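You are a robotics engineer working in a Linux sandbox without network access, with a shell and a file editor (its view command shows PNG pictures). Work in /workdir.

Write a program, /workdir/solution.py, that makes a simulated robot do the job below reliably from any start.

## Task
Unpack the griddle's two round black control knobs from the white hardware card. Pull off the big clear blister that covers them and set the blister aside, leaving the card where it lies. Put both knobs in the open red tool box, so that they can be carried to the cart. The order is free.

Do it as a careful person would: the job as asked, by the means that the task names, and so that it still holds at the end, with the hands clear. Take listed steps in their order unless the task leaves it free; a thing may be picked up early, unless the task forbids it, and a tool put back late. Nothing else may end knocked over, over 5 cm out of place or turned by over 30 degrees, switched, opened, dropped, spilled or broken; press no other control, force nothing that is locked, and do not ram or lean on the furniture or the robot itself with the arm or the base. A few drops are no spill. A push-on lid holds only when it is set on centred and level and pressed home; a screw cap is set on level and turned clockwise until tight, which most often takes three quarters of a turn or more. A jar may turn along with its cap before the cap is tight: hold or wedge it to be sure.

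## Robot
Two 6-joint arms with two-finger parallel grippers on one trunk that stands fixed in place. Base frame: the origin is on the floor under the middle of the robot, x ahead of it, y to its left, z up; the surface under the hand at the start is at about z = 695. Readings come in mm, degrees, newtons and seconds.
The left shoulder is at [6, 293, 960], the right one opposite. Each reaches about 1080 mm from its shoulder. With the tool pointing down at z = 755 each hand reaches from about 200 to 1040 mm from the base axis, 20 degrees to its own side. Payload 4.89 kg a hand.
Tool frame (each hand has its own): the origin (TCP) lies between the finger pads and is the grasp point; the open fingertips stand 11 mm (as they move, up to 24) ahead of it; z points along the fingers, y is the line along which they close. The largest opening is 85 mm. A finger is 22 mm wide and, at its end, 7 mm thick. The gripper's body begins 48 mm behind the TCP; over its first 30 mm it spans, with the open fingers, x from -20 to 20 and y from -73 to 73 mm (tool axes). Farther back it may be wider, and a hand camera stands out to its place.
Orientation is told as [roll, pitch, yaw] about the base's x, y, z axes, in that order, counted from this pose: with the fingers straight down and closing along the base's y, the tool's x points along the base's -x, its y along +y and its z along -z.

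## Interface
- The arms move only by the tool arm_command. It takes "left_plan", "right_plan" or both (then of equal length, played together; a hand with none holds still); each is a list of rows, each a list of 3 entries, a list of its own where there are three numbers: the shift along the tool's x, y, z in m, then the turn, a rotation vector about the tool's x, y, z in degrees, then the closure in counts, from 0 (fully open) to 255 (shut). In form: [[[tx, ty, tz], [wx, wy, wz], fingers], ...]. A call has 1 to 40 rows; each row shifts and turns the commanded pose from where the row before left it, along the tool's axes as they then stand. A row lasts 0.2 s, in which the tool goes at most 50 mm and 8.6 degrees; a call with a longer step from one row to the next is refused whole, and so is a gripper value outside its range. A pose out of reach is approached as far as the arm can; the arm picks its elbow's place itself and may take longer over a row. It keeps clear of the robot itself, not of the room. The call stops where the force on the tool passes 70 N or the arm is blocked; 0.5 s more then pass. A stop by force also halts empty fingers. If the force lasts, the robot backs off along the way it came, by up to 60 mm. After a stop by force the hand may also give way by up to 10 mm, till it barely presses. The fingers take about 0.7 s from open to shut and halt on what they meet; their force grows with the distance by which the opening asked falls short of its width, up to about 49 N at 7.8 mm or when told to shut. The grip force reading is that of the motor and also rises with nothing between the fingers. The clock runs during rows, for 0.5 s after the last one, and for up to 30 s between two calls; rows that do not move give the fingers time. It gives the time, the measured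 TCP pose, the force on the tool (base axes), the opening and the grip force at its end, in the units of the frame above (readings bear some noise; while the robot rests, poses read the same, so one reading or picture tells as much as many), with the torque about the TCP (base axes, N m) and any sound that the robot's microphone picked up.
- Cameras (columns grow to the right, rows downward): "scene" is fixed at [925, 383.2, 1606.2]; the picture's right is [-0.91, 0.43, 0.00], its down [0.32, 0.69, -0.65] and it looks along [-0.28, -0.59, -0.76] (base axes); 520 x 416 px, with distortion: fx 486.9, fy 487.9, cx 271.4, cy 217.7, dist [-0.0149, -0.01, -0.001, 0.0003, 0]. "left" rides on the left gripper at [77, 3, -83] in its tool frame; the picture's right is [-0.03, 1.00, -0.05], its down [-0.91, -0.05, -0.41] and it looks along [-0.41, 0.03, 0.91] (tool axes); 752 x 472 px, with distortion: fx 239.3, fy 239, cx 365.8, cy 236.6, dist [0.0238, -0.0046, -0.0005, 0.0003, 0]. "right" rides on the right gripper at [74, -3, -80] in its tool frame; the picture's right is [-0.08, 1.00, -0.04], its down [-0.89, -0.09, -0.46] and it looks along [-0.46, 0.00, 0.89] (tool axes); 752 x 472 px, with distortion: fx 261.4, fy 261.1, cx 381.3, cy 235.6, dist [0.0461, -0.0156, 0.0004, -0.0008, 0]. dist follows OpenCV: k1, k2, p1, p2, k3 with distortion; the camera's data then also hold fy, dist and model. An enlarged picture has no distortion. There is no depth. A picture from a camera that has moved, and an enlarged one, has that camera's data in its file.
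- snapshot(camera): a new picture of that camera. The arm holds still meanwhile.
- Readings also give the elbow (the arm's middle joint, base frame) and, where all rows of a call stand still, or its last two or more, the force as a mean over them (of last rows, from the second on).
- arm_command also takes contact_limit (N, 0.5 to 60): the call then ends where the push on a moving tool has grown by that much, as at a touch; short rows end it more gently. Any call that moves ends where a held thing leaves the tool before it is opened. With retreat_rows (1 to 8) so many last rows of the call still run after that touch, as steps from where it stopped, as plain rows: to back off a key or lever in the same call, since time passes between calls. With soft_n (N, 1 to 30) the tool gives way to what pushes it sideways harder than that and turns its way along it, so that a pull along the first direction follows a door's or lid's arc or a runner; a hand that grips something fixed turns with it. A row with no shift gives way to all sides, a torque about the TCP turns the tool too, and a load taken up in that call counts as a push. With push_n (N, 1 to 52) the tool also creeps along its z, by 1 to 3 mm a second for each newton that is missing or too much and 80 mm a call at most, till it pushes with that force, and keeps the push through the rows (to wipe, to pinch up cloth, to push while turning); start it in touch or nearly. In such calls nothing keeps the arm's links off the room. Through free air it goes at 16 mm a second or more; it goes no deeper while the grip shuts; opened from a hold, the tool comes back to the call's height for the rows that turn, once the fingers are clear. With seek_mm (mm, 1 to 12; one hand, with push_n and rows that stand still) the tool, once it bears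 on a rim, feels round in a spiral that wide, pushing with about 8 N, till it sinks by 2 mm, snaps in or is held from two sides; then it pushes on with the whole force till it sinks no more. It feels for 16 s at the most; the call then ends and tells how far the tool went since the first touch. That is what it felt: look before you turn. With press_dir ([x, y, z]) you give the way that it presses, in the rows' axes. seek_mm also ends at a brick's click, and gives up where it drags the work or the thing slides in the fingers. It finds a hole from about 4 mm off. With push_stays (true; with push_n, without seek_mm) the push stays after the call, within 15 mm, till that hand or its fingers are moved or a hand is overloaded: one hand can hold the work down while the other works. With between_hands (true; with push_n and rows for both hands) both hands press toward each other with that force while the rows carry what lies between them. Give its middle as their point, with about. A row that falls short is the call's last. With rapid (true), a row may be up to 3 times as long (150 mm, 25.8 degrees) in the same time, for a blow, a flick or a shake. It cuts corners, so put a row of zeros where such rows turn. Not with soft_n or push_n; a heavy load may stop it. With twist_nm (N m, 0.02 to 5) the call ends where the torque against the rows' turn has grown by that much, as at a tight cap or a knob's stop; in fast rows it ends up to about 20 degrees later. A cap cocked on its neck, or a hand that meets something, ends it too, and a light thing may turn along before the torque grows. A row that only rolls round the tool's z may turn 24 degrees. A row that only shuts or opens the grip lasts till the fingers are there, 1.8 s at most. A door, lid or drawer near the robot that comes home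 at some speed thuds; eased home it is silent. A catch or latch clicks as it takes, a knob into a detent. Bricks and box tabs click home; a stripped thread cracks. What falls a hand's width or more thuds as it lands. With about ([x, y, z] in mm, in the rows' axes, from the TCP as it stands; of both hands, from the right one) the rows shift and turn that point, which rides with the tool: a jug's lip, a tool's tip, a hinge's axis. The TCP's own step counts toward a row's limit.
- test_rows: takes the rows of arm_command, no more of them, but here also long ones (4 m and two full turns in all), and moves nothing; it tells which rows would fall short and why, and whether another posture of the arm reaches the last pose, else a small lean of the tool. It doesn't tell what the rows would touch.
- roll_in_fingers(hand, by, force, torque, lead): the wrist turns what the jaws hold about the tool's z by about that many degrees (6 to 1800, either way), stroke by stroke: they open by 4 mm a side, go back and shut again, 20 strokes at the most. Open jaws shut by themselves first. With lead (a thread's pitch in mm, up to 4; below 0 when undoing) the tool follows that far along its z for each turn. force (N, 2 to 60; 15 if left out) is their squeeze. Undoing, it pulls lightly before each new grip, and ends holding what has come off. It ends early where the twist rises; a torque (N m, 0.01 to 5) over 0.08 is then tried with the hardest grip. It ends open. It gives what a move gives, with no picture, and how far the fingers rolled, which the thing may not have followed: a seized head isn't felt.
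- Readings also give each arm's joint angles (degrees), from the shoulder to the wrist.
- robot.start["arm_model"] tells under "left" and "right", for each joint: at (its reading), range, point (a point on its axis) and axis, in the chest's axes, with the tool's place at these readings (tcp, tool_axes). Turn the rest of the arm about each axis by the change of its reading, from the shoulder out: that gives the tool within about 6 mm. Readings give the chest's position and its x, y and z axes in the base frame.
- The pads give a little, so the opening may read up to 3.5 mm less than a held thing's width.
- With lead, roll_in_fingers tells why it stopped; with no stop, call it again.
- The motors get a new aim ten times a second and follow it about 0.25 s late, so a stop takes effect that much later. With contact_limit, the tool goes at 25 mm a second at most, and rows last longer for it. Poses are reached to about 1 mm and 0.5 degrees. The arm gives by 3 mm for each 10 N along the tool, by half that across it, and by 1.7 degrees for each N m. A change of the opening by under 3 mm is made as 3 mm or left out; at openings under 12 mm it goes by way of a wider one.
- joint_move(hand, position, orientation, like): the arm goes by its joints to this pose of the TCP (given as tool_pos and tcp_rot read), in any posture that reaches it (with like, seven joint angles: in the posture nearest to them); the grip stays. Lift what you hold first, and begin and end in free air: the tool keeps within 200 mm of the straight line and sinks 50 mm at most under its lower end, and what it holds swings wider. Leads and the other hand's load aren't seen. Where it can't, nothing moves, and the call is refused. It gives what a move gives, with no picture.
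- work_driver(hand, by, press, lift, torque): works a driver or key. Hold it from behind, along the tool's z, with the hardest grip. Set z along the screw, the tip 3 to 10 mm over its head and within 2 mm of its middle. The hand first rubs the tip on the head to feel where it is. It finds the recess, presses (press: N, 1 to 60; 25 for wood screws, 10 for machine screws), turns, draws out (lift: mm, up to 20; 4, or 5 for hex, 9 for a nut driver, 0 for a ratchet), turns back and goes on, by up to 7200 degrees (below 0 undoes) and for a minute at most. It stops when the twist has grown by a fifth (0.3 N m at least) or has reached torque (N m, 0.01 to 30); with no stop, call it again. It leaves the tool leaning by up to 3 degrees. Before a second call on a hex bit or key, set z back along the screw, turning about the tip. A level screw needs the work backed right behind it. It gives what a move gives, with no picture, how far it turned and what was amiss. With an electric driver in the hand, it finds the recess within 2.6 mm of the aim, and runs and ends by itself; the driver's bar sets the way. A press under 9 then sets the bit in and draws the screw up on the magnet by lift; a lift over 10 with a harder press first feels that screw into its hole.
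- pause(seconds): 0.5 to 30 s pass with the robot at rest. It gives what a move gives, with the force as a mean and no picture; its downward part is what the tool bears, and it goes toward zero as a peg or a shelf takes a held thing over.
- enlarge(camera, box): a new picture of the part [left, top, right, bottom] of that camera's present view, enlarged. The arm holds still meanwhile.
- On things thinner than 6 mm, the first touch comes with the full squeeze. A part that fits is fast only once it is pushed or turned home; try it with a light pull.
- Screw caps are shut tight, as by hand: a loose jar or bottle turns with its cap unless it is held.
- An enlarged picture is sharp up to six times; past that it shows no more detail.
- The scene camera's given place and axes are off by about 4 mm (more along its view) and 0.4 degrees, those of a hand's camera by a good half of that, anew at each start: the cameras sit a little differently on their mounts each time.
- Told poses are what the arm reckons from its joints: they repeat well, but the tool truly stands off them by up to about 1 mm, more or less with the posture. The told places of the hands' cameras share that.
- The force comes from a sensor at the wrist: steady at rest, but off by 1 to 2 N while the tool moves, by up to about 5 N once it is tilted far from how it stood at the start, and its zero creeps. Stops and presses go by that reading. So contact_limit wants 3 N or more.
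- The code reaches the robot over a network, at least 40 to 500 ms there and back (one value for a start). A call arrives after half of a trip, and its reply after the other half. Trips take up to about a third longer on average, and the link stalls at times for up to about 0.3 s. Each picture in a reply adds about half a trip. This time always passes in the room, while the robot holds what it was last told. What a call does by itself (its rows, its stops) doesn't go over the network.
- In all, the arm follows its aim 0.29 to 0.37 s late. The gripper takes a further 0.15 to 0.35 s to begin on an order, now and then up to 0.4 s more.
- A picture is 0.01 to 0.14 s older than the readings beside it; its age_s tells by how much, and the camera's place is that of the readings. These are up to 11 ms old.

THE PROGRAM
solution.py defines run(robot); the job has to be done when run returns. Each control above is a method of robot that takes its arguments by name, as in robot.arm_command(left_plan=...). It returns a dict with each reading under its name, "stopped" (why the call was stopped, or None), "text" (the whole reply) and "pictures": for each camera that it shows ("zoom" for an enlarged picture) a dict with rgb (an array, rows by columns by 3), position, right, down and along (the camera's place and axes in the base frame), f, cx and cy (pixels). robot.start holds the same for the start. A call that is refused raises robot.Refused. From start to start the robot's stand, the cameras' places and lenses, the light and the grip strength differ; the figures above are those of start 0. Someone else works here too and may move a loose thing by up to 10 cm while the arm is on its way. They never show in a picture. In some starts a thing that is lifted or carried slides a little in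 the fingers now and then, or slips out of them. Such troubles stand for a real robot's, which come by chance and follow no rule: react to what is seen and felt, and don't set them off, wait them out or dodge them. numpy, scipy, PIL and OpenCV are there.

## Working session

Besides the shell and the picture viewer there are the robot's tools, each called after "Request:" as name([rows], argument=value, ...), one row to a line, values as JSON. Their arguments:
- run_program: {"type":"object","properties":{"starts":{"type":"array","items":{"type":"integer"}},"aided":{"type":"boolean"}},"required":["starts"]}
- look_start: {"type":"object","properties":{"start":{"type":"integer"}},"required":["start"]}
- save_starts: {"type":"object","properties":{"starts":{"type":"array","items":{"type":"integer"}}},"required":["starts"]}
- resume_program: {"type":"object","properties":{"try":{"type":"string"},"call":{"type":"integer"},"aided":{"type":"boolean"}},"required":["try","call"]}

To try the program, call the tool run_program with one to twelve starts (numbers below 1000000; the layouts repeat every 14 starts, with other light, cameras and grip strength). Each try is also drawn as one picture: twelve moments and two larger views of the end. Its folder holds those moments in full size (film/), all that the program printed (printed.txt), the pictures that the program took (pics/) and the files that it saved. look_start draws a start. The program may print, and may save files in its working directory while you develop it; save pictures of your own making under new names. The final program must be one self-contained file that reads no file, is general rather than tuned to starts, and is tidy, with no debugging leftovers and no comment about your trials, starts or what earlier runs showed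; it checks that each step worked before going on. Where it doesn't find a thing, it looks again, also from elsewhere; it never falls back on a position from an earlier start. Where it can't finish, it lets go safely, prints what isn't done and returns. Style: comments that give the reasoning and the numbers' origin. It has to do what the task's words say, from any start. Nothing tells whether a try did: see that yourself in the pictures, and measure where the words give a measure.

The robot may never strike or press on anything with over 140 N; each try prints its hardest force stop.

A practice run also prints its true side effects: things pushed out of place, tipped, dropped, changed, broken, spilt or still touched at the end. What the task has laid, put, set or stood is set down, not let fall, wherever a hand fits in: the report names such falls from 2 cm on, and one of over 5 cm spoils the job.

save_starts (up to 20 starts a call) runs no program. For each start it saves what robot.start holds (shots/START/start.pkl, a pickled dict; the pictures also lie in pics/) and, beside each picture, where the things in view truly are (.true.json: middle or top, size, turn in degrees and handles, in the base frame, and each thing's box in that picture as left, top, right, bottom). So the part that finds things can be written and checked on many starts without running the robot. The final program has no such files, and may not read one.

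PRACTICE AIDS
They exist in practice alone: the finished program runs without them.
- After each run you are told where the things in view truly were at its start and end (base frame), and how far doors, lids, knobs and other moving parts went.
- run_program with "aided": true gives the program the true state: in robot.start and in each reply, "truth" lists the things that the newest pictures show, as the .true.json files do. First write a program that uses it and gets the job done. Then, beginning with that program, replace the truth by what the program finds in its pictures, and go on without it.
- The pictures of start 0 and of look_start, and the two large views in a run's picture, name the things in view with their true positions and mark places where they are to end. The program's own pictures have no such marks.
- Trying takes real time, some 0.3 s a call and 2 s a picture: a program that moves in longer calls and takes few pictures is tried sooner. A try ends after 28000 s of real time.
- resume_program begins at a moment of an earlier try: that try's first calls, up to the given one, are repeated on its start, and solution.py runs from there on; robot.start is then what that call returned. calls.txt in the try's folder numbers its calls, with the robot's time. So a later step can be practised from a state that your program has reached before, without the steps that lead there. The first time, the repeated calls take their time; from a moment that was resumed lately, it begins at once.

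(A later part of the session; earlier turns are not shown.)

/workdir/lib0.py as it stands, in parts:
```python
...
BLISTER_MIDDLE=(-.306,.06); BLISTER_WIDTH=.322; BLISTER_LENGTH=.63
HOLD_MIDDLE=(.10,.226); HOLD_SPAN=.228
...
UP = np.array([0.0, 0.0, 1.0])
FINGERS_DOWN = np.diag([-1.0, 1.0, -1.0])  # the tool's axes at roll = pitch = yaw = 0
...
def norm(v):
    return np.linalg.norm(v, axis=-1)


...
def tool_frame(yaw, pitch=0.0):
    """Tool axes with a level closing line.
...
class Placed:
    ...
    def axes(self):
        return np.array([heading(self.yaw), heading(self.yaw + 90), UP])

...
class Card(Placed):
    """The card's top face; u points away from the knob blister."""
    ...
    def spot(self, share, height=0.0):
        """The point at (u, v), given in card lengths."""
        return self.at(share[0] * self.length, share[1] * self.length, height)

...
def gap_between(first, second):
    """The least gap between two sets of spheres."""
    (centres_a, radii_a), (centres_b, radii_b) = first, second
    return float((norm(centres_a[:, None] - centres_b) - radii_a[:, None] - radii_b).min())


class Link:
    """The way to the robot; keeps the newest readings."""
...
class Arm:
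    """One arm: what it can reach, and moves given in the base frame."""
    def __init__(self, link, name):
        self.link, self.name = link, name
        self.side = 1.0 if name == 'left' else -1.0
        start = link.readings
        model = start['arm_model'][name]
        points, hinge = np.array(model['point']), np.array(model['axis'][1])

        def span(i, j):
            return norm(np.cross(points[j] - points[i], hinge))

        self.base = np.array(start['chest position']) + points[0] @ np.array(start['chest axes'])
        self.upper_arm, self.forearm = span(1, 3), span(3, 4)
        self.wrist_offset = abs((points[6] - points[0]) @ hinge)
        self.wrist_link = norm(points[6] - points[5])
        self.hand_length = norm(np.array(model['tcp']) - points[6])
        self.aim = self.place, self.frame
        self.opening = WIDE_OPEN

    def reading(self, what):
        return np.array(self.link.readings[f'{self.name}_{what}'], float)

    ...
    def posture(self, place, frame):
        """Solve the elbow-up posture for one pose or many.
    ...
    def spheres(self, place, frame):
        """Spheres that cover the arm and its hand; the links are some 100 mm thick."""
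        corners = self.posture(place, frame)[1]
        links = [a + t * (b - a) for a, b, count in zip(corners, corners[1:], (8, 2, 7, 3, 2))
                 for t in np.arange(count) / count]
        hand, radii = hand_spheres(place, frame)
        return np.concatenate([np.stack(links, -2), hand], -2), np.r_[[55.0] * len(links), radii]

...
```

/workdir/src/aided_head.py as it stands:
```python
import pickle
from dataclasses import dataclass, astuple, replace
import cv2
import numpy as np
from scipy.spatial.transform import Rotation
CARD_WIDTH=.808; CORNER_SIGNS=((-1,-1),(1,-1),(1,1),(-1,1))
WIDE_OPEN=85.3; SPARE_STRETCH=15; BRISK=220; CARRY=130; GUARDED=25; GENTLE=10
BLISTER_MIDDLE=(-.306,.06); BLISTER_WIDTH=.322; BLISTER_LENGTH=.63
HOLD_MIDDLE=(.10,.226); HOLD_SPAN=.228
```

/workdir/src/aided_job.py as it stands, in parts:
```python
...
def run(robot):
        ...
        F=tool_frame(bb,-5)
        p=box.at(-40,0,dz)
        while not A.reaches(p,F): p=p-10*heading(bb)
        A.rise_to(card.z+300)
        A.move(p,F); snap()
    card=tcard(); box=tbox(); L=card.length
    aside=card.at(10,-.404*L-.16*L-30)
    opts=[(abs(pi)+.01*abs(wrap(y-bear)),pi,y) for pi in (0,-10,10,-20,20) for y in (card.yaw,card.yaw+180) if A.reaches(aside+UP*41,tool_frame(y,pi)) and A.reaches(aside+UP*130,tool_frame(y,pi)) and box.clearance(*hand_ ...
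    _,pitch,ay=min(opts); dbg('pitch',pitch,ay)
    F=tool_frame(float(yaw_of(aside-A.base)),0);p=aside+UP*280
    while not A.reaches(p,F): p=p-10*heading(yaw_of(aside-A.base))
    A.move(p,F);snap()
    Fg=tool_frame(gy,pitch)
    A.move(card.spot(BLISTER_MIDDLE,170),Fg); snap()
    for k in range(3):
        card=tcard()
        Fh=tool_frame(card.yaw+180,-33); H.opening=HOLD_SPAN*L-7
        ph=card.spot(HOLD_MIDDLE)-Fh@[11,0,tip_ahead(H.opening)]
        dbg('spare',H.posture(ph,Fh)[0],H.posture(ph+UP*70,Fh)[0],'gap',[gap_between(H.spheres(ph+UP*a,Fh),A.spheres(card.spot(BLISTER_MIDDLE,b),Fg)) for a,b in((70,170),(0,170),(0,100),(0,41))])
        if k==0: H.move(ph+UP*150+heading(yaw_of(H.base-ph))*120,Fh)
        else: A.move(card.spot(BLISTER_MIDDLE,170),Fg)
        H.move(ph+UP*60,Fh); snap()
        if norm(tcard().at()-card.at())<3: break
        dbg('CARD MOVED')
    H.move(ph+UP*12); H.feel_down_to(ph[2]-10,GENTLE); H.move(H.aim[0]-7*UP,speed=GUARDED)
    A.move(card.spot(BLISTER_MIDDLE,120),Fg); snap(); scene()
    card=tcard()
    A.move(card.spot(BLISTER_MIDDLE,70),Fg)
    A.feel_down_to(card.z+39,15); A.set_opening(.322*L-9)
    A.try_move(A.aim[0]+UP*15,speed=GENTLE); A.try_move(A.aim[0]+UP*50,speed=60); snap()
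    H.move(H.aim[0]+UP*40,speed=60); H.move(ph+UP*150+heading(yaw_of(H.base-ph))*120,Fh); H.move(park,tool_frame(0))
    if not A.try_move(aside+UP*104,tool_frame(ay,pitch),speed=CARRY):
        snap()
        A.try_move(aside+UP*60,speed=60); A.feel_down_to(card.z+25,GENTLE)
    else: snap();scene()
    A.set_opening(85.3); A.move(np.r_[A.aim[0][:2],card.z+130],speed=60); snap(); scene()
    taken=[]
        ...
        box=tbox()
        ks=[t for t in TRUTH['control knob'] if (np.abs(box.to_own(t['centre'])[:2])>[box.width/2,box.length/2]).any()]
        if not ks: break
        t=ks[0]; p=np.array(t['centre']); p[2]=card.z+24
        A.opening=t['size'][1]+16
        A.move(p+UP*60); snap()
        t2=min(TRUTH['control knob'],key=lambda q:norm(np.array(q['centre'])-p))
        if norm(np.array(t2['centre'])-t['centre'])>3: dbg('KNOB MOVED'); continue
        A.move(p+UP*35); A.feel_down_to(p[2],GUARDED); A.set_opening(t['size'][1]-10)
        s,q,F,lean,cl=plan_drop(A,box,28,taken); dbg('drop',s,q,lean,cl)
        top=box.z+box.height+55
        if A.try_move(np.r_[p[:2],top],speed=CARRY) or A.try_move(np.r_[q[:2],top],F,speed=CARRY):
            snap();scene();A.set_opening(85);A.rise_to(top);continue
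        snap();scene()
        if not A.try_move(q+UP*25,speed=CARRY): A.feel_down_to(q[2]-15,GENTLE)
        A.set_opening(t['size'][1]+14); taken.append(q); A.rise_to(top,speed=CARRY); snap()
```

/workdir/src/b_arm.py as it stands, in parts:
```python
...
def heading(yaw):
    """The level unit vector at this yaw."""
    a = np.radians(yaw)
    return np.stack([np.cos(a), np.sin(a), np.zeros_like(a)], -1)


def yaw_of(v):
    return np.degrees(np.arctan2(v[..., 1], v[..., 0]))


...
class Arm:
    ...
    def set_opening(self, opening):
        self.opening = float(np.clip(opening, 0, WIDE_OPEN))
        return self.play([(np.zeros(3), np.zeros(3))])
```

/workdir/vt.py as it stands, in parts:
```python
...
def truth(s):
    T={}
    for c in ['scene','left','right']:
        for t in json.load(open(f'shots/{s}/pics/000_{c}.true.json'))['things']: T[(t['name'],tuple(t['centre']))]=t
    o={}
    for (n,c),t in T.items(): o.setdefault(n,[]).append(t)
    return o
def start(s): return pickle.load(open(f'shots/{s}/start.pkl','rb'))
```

```bash
cd /workdir; cat src/aided_head.py src/b_arm.py > lib0.py; cat > t.py <<'E'
from lib0 import *
from vt import start
class R: pass
def arms(s):
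    r=R();r.start=start(s);l=Link(r);return Arm(l,'left'),Arm(l,'right')
l,r=arms(2)
print(vars(r)); print(r.posture(r.place,r.frame),r.reading('elbow'))
F=Rotation.from_euler('xyz',[-1.6,-3.8,41.6],degrees=True).as_matrix()@FINGERS_DOWN
print(r.posture(np.array([851.6,-140.7,1127.4]),F))
l,r=arms(1)
for p in ([390.9,395.7,916.3],[404,427,893]):
    a=r.spheres(np.array(p),tool_frame(8,-33));b=l.spheres(np.array([495,478,978.]),tool_frame(98))
    d=norm(a[0][:,None]-b[0])-a[1][:,None]-b[1];i,j=np.unravel_index(d.argmin(),d.shape);print(d.min(),i,j,a[0][i],b[0][j])
E
python3 t.py; head -14 runs/005_start1/log.txt | cut -c1-100;  head -14 runs/005_start2/log.txt | cut -c1-100
```

```text
{'link': <lib0.Link object at 0x7fd9117538c0>, 'name': 'right', 'side': -1.0, 'base': array([  60.268, -419.676,  960.   ]), 'upper_arm': np.float64(424.9736715549498), 'forearm': np.float64(391.90665863162167), 'wrist_offset': np.float64(134.09924), 'wrist_link': np.float64(141.40728411224086), 'hand_length': np.float64(142.10003518648406), 'aim': (array([ 583.7, -254.2, 1161.6]), array([[-0.99999848, -0.00174533,  0.        ],
       [-0.00174533,  0.99999848,  0.        ],
       [ 0.        ,  0.        , -1.        ]])), 'opening': 85.3}
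(array(296.34757895), [array([  52.30433786, -285.8134352 ,  960.        ]), array([  59.81805496, -285.36643417, 1384.90700837]), array([  67.7817171 , -419.22899897, 1384.90700837]), array([ 450.50595139, -396.46022488, 1303.70003519]), array([ 442.54228925, -262.59766009, 1303.70003519]), array([ 583.7       , -254.2       , 1303.70003519])]) [ 100.9 -411.  1383.1]
(array(76.86706604), [array([  36.71199359, -287.66190708,  960.        ]), array([ 317.57424756, -237.54609817, 1274.9720964 ]), array([ 341.13025397, -369.56019109, 1274.9720964 ]), array([ 726.62573912, -300.77409472, 1259.08081105]), array([ 703.06973272, -168.7600018 , 1259.08081105]), array([ 841.92610222, -143.98309005, 1269.13234289])])
-5.070803876314443 30 20 [ 285.72896415  380.91917484 1079.84076075] [ 367.21240566  417.49528338 1120.        ]
-10.938355538920518 31 19 [ 274.55872511  408.80821518 1094.28093631] [ 348.11062705  457.8387553  1120.        ]
[('left', (np.float64(28.971225022901546), 0)), ('right', (-1000000000.0,))]
1 4.1 r 15 [449.9, -420.6, 1208.0] [0.1, 0.0, 0.0] F [0.2, 0.8, 0.2] w 85.2 0.0  # [([495.0, 478.0, 
2 7.5 l 14 [423.2, 473.2, 1017.6] [0.0, 0.1, -78.3] F [0.2, 0.2, 0.2] w 85.2 0.1  # [([495.0, 478.0,
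3 7.5 snapshot {'camera': 'left'} pic 0
4 11.6 l 17 [430.6, 486.1, 1017.4] [0.0, 0.0, 21.4] F [0.3, 0.1, 0.7] w 85.2 0.0  # [([495.0, 478.0,
5 11.6 snapshot {'camera': 'left'} pic 1
6 15.7 l 17 [416.0, 491.0, 1017.4] [-0.1, 0.0, 121.7] F [0.1, -0.1, 0.2] w 85.2 0.1  # [([495.0, 478
7 15.7 snapshot {'camera': 'left'} pic 2
8 17.8 l 7 [415.3, 490.9, 1107.4] [-0.1, 0.0, 121.6] F [0.2, 0.0, 0.4] w 85.2 0.1  # [([495.0, 478.0
9 21.8 l 17 [741.9, 742.0, 1185.4] [0.1, -4.9, 28.2] F [0.3, 0.1, 0.2] w 85.2 0.0  # [([495.0, 478.0
10 21.8 snapshot {'camera': 'left'} pic 3
pitch 0 8.0
11 25.1 l 13 [388.1, 643.5, 1087.6] [0.1, -0.1, 34.2] F [0.0, -0.3, 0.5] w 85.2 0.1  # [([495.0, 478
12 25.1 snapshot {'camera': 'left'} pic 4
[('right', (np.float64(25.272877562393145), 0)), ('left', (np.float64(-19.62248109966108), 5))]
1 3.6 l 12 [449.7, 420.0, 1167.7] [-0.1, 0.0, 0.0] F [0.2, -0.1, -0.2] w 85.2 0.0  # [([665.0, -73.0
2 7.2 r 14 [624.3, -27.1, 977.2] [0.0, -0.1, -76.5] F [-0.6, 0.1, 0.4] w 85.2 0.1  # [([665.0, -73.0
3 7.2 snapshot {'camera': 'right'} pic 0
4 11.4 r 17 [631.6, -13.0, 977.6] [0.0, -0.1, 23.4] F [-0.6, 0.0, -0.6] w 85.2 0.0  # [([665.0, -73.
5 11.4 snapshot {'camera': 'right'} pic 1
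6 15.7 r 17 [616.7, -8.2, 977.0] [0.0, -0.1, 123.6] F [-0.1, -0.1, -0.1] w 85.2 0.0  # [([665.0, -73
7 15.7 snapshot {'camera': 'right'} pic 2
8 17.9 r 7 [616.5, -8.3, 1067.1] [0.0, -0.2, 123.5] F [-0.7, 0.3, -0.2] w 85.2 0.2  # [([665.0, -73.
9 21.5 r 18 [851.6, -140.7, 1127.4] [-1.6, -3.8, 41.6] F [-0.6, 1.0, 0.1] w 85.2 0.0  # [([665.0, -7
```

View /workdir/runs/005_start1/film.png

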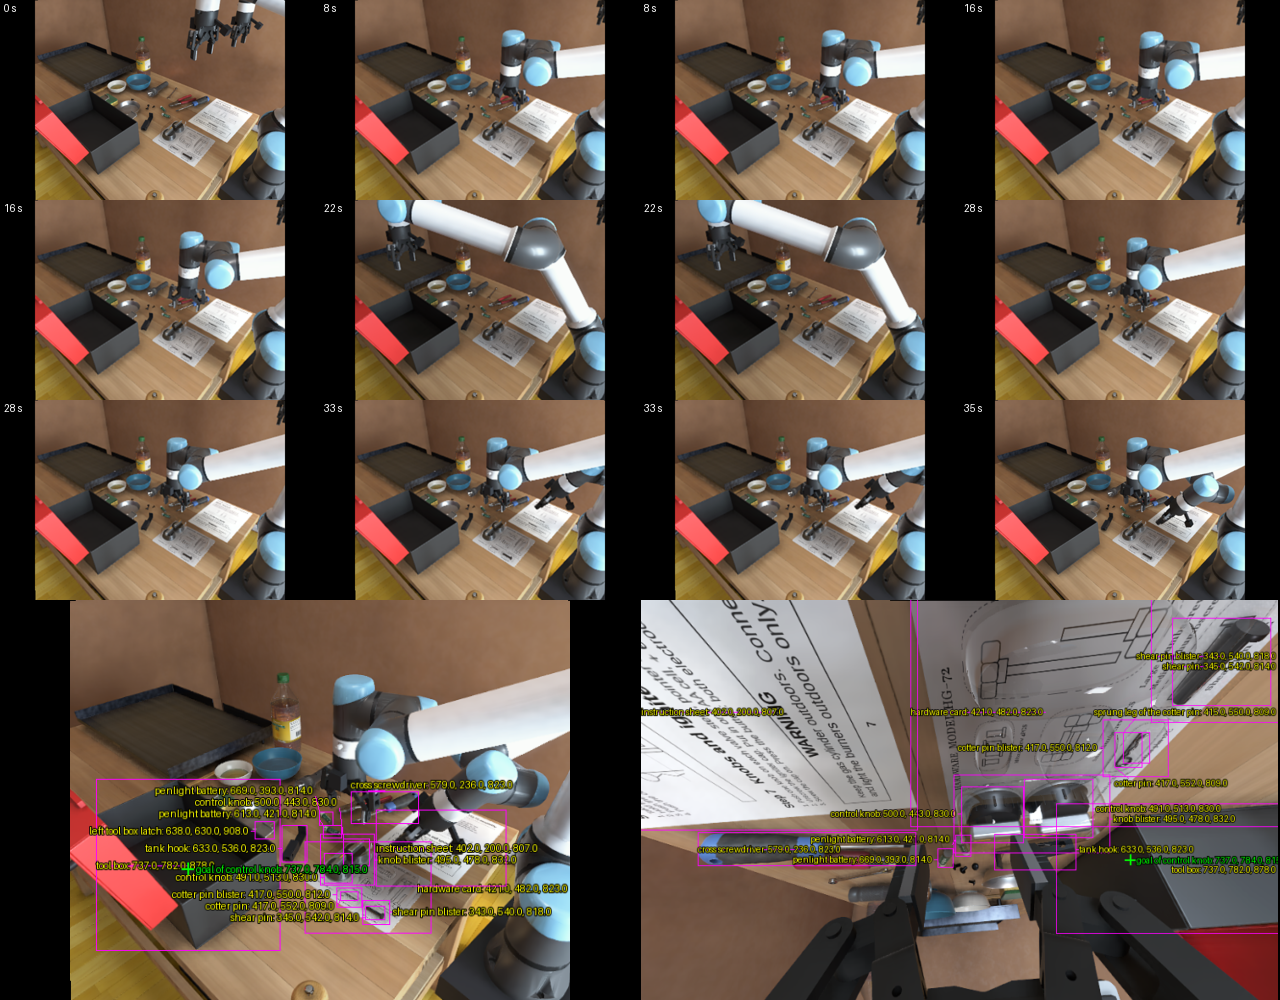

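```bash
cd /workdir; python3 - <<'E'
s=open('src/b_arm.py').read()
s=s.replace("""        points, hinge = np.array(model['point']), np.array(model['axis'][1])
""","""        points, axes = np.array(model['point']), np.array(model['axis'])
""").replace("points[i], hinge))","points[i], axes[1]))").replace("points[0]) @ hinge)","points[0]) @ axes[1])")
s=s.replace("norm(points[6] - points[5])","abs((points[6] - points[5]) @ axes[5])").replace("norm(np.array(model['tcp']) - points[6])","abs((model['tcp'] - points[5]) @ axes[6])")
open('src/b_arm.py','w').write(s)
E
cat src/aided_head.py src/b_arm.py > lib0.py; cat > t.py <<'E'
from lib0 import *
from vt import start,truth
class R: pass
def arms(s):
    r=R();r.start=start(s);l=Link(r);return Arm(l,'left'),Arm(l,'right')
l,r=arms(2)
print(r.posture(r.place,r.frame)[1][2],r.reading('elbow'))
F=Rotation.from_euler('xyz',[-1.6,-3.8,41.6],degrees=True).as_matrix()@FINGERS_DOWN
print(r.posture(np.array([851.6,-140.7,1127.4]),F)[0])
l,r=arms(1)
for p in ([357,313,983],[390.9,395.7,916.3],[404,427,893]):
    a=r.spheres(np.array(p),tool_frame(8,-33));b=l.spheres(np.array([495,478,978.]),tool_frame(98))
    d=norm(a[0][:,None]-b[0])-a[1][:,None]-b[1];i,j=np.unravel_index(d.argmin(),d.shape);print(d.min(),i,j,a[0][i],b[0][j],r.posture(np.array(p),tool_frame(8,-33))[0])
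for s in range(14):
    T=truth(s);c=T['hardware card'][0];card=Card(*c['centre'][:2],c['foot_top_z'][0]+1,c['yaw'],c['size'][0])
    l,r=arms(s); A,H=(l,r) if card.y>200 else (r,l)
    print(s,A.name,card)
    for hp in (-33,-45,45,55):
        Fh=tool_frame(card.yaw+(180 if hp<0 else 0),hp);ph=card.spot(HOLD_MIDDLE)-Fh@[-11*np.sign(hp),0,22]
        print('  ',hp,'spare',[int(H.posture(ph+UP*h,Fh)[0]) for h in (0,60)],{pi:[int(gap_between(H.spheres(ph+UP*a,Fh),A.spheres(card.spot(BLISTER_MIDDLE,b),tool_frame(card.yaw-90,pi)))) for a,b in((60,170),(0,100),(0,41))] for pi in (-20,0,20,35)})
        if abs(card.y)<200: break
E
python3 t.py
```

```text
[ 101.14366631 -417.24425221 1382.99632152] [ 100.9 -411.  1383.1]
0.3477168615810342
4.6534305774596305 21 4 [ 207.46519172  251.26862116 1169.86321172] [  99.90253069  290.92972499 1171.50026326] 161.12696329099265
6.0724528533288264 20 2 [ 222.58401898  290.44765774 1087.1518447 ] [ 108.60393325  295.04965462 1065.70013163] 89.54456853705983
19.904284044541612 20 2 [ 235.72807283  321.71900928 1063.87758593] [ 108.60393325  295.04965462 1065.70013163] 59.59783518455981
0 right Card(x=590.0, y=-81.0, z=696.0, yaw=138.0, length=208.0)
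   -33 spare [330, 338] {-20: [19, 15, 10], 0: [24, 23, 17], 20: [29, 28, 17], 35: [31, 32, 17]}
1 left Card(x=421.0, y=482.0, z=808.0, yaw=-172.0, length=239.0)
   -33 spare [68, 62] {-20: [32, 27, 23], 0: [17, 8, 2], 20: [-7, -14, -19], 35: [-24, -28, -32]}
   -45 spare [80, 78] {-20: [-1, -4, -4], 0: [-24, -29, -29], 20: [-48, -52, -52], 35: [-62, -63, -63]}
   45 spare [80, 78] {-20: [-1, -4, -4], 0: [-24, -29, -29], 20: [-48, -52, -52], 35: [-62, -63, -63]}
   55 spare [83, 84] {-20: [-27, -17, -17], 0: [-52, -38, -38], 20: [-74, -54, -54], 35: [-85, -59, -59]}
2 right Card(x=622.0, y=-17.0, z=767.0, yaw=139.0, length=227.0)
   -33 spare [363, 362] {-20: [28, 23, 18], 0: [32, 31, 24], 20: [37, 36, 24], 35: [39, 40, 24]}
3 right Card(x=637.0, y=-23.0, z=791.0, yaw=139.0, length=247.0)
   -33 spare [350, 346] {-20: [35, 30, 26], 0: [41, 39, 31], 20: [45, 44, 31], 35: [48, 48, 31]}
4 right Card(x=602.0, y=36.0, z=781.0, yaw=136.0, length=233.0)
   -33 spare [419, 415] {-20: [30, 25, 21], 0: [35, 33, 26], 20: [39, 38, 26], 35: [42, 42, 26]}
5 right Card(x=495.0, y=-435.0, z=730.0, yaw=89.0, length=221.0)
   -33 spare [118, 119] {-20: [25, 20, 16], 0: [29, 28, 22], 20: [34, 33, 22], 35: [37, 37, 22]}
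   -45 spare [142, 148] {-20: [50, 46, 27], 0: [53, 51, 27], 20: [57, 55, 27], 35: [58, 58, 27]}
   45 spare [142, 148] {-20: [10, 6, 17], 0: [20, 16, 23], 20: [27, 28, 27], 35: [32, 33, 27]}
   55 spare [149, 160] {-20: [33, 30, 31], 0: [41, 38, 31], 20: [47, 47, 31], 35: [50, 51, 31]}
6 left Card(x=440.0, y=450.0, z=763.0, yaw=-171.0, length=227.0)
   -33 spare [93, 91] {-20: [28, 23, 18], 0: [32, 31, 24], 20: [13, 13, 13], 35: [0, 2, 2]}
   -45 spare [104, 106] {-20: [21, 30, 29], 0: [-2, 8, 8], 20: [-22, -9, -9], 35: [-31, -18, -18]}
   45 spare [104, 106] {-20: [12, 9, 20], 0: [-2, 8, 8], 20: [-22, -9, -9], 35: [-31, -18, -18]}
   55 spare [104, 110] {-20: [1, 32, 32], 0: [-20, 10, 10], 20: [-38, -9, -9], 35: [-47, -19, -19]}
7 right Card(x=594.0, y=-9.0, z=708.0, yaw=137.0, length=222.0)
   -33 spare [385, 392] {-20: [25, 21, 16], 0: [30, 29, 22], 20: [35, 34, 22], 35: [37, 38, 22]}
8 right Card(x=586.0, y=43.0, z=778.0, yaw=132.0, length=239.0)
   -33 spare [441, 437] {-20: [32, 27, 23], 0: [37, 36, 28], 20: [42, 41, 28], 35: [44, 45, 28]}
9 left Card(x=476.0, y=476.0, z=785.0, yaw=-169.0, length=237.0)
   -33 spare [62, 59] {-20: [31, 26, 22], 0: [36, 35, 27], 20: [41, 40, 27], 35: [29, 31, 26]}
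   -45 spare [76, 76] {-20: [48, 52, 32], 0: [29, 33, 32], 20: [9, 14, 14], 35: [-3, 3, 3]}
   45 spare [76, 76] {-20: [16, 13, 23], 0: [26, 23, 29], 20: [9, 14, 14], 35: [-3, 3, 3]}
   55 spare [78, 82] {-20: [29, 37, 37], 0: [7, 29, 29], 20: [-13, 12, 12], 35: [-24, 2, 2]}
10 right Card(x=579.0, y=13.0, z=706.0, yaw=129.0, length=217.0)
   -33 spare [418, 425] {-20: [23, 19, 14], 0: [28, 26, 20], 20: [33, 32, 20], 35: [35, 35, 20]}
11 right Card(x=586.0, y=7.0, z=692.0, yaw=141.0, length=208.0)
   -33 spare [393, 403] {-20: [19, 15, 10], 0: [24, 23, 17], 20: [29, 28, 17], 35: [31, 32, 17]}
12 left Card(x=461.0, y=456.0, z=805.0, yaw=167.0, length=243.0)
   -33 spare [34, 27] {-20: [11, 2, -42], 0: [39, 38, 26], 20: [29, 26, 15], 35: [7, 7, -2]}
   -45 spare [37, 32] {-20: [45, 40, -2], 0: [24, 20, 14], 20: [-1, -1, -7], 35: [-21, -17, -22]}
   45 spare [37, 32] {-20: [19, 15, -2], 0: [24, 20, 14], 20: [-1, -1, -7], 35: [-21, -17, -22]}
   55 spare [36, 34] {-20: [23, 23, 23], 0: [2, 2, 2], 20: [-18, -15, -15], 35: [-34, -26, -26]}
13 left Card(x=459.0, y=466.0, z=784.0, yaw=178.0, length=245.0)
   -33 spare [54, 49] {-20: [34, 30, 0], 0: [40, 39, 30], 20: [19, 19, 13], 35: [2, 4, 0]}
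   -45 spare [61, 60] {-20: [28, 32, 31], 0: [7, 9, 9], 20: [-15, -11, -11], 35: [-31, -24, -24]}
   45 spare [61, 60] {-20: [19, 16, 26], 0: [7, 9, 9], 20: [-15, -11, -11], 35: [-31, -24, -24]}
   55 spare [62, 64] {-20: [7, 20, 20], 0: [-15, 0, 0], 20: [-37, -18, -18], 35: [-49, -28, -28]}
```

```bash
cd /workdir; python3 - <<'E'
s=open('src/aided_job.py').read()
s=s.replace("""    _,pitch,ay=min(opts); dbg""","""    if card.x<430: opts=[o for o in opts if o[1]==-20]
    _,pitch,ay=min(opts); dbg""")
s=s.replace("heading(yaw_of(H.base-ph))*120,Fh)","heading(yaw_of(H.base-ph))*120+[70*(card.y>200),0,-50*(card.y>200)],Fh)")
s=s.replace("A.set_opening(.322*L-9)","A.set_opening(.322*L-4)").replace("A.set_opening(t['size'][1]-10)","A.set_opening(0)")
open('src/aided_job.py','w').write(s)
E
cat src/aided_head.py src/b_arm.py src/dbg.py src/aided_job.py > solution.py
```

```text
(no output)
```

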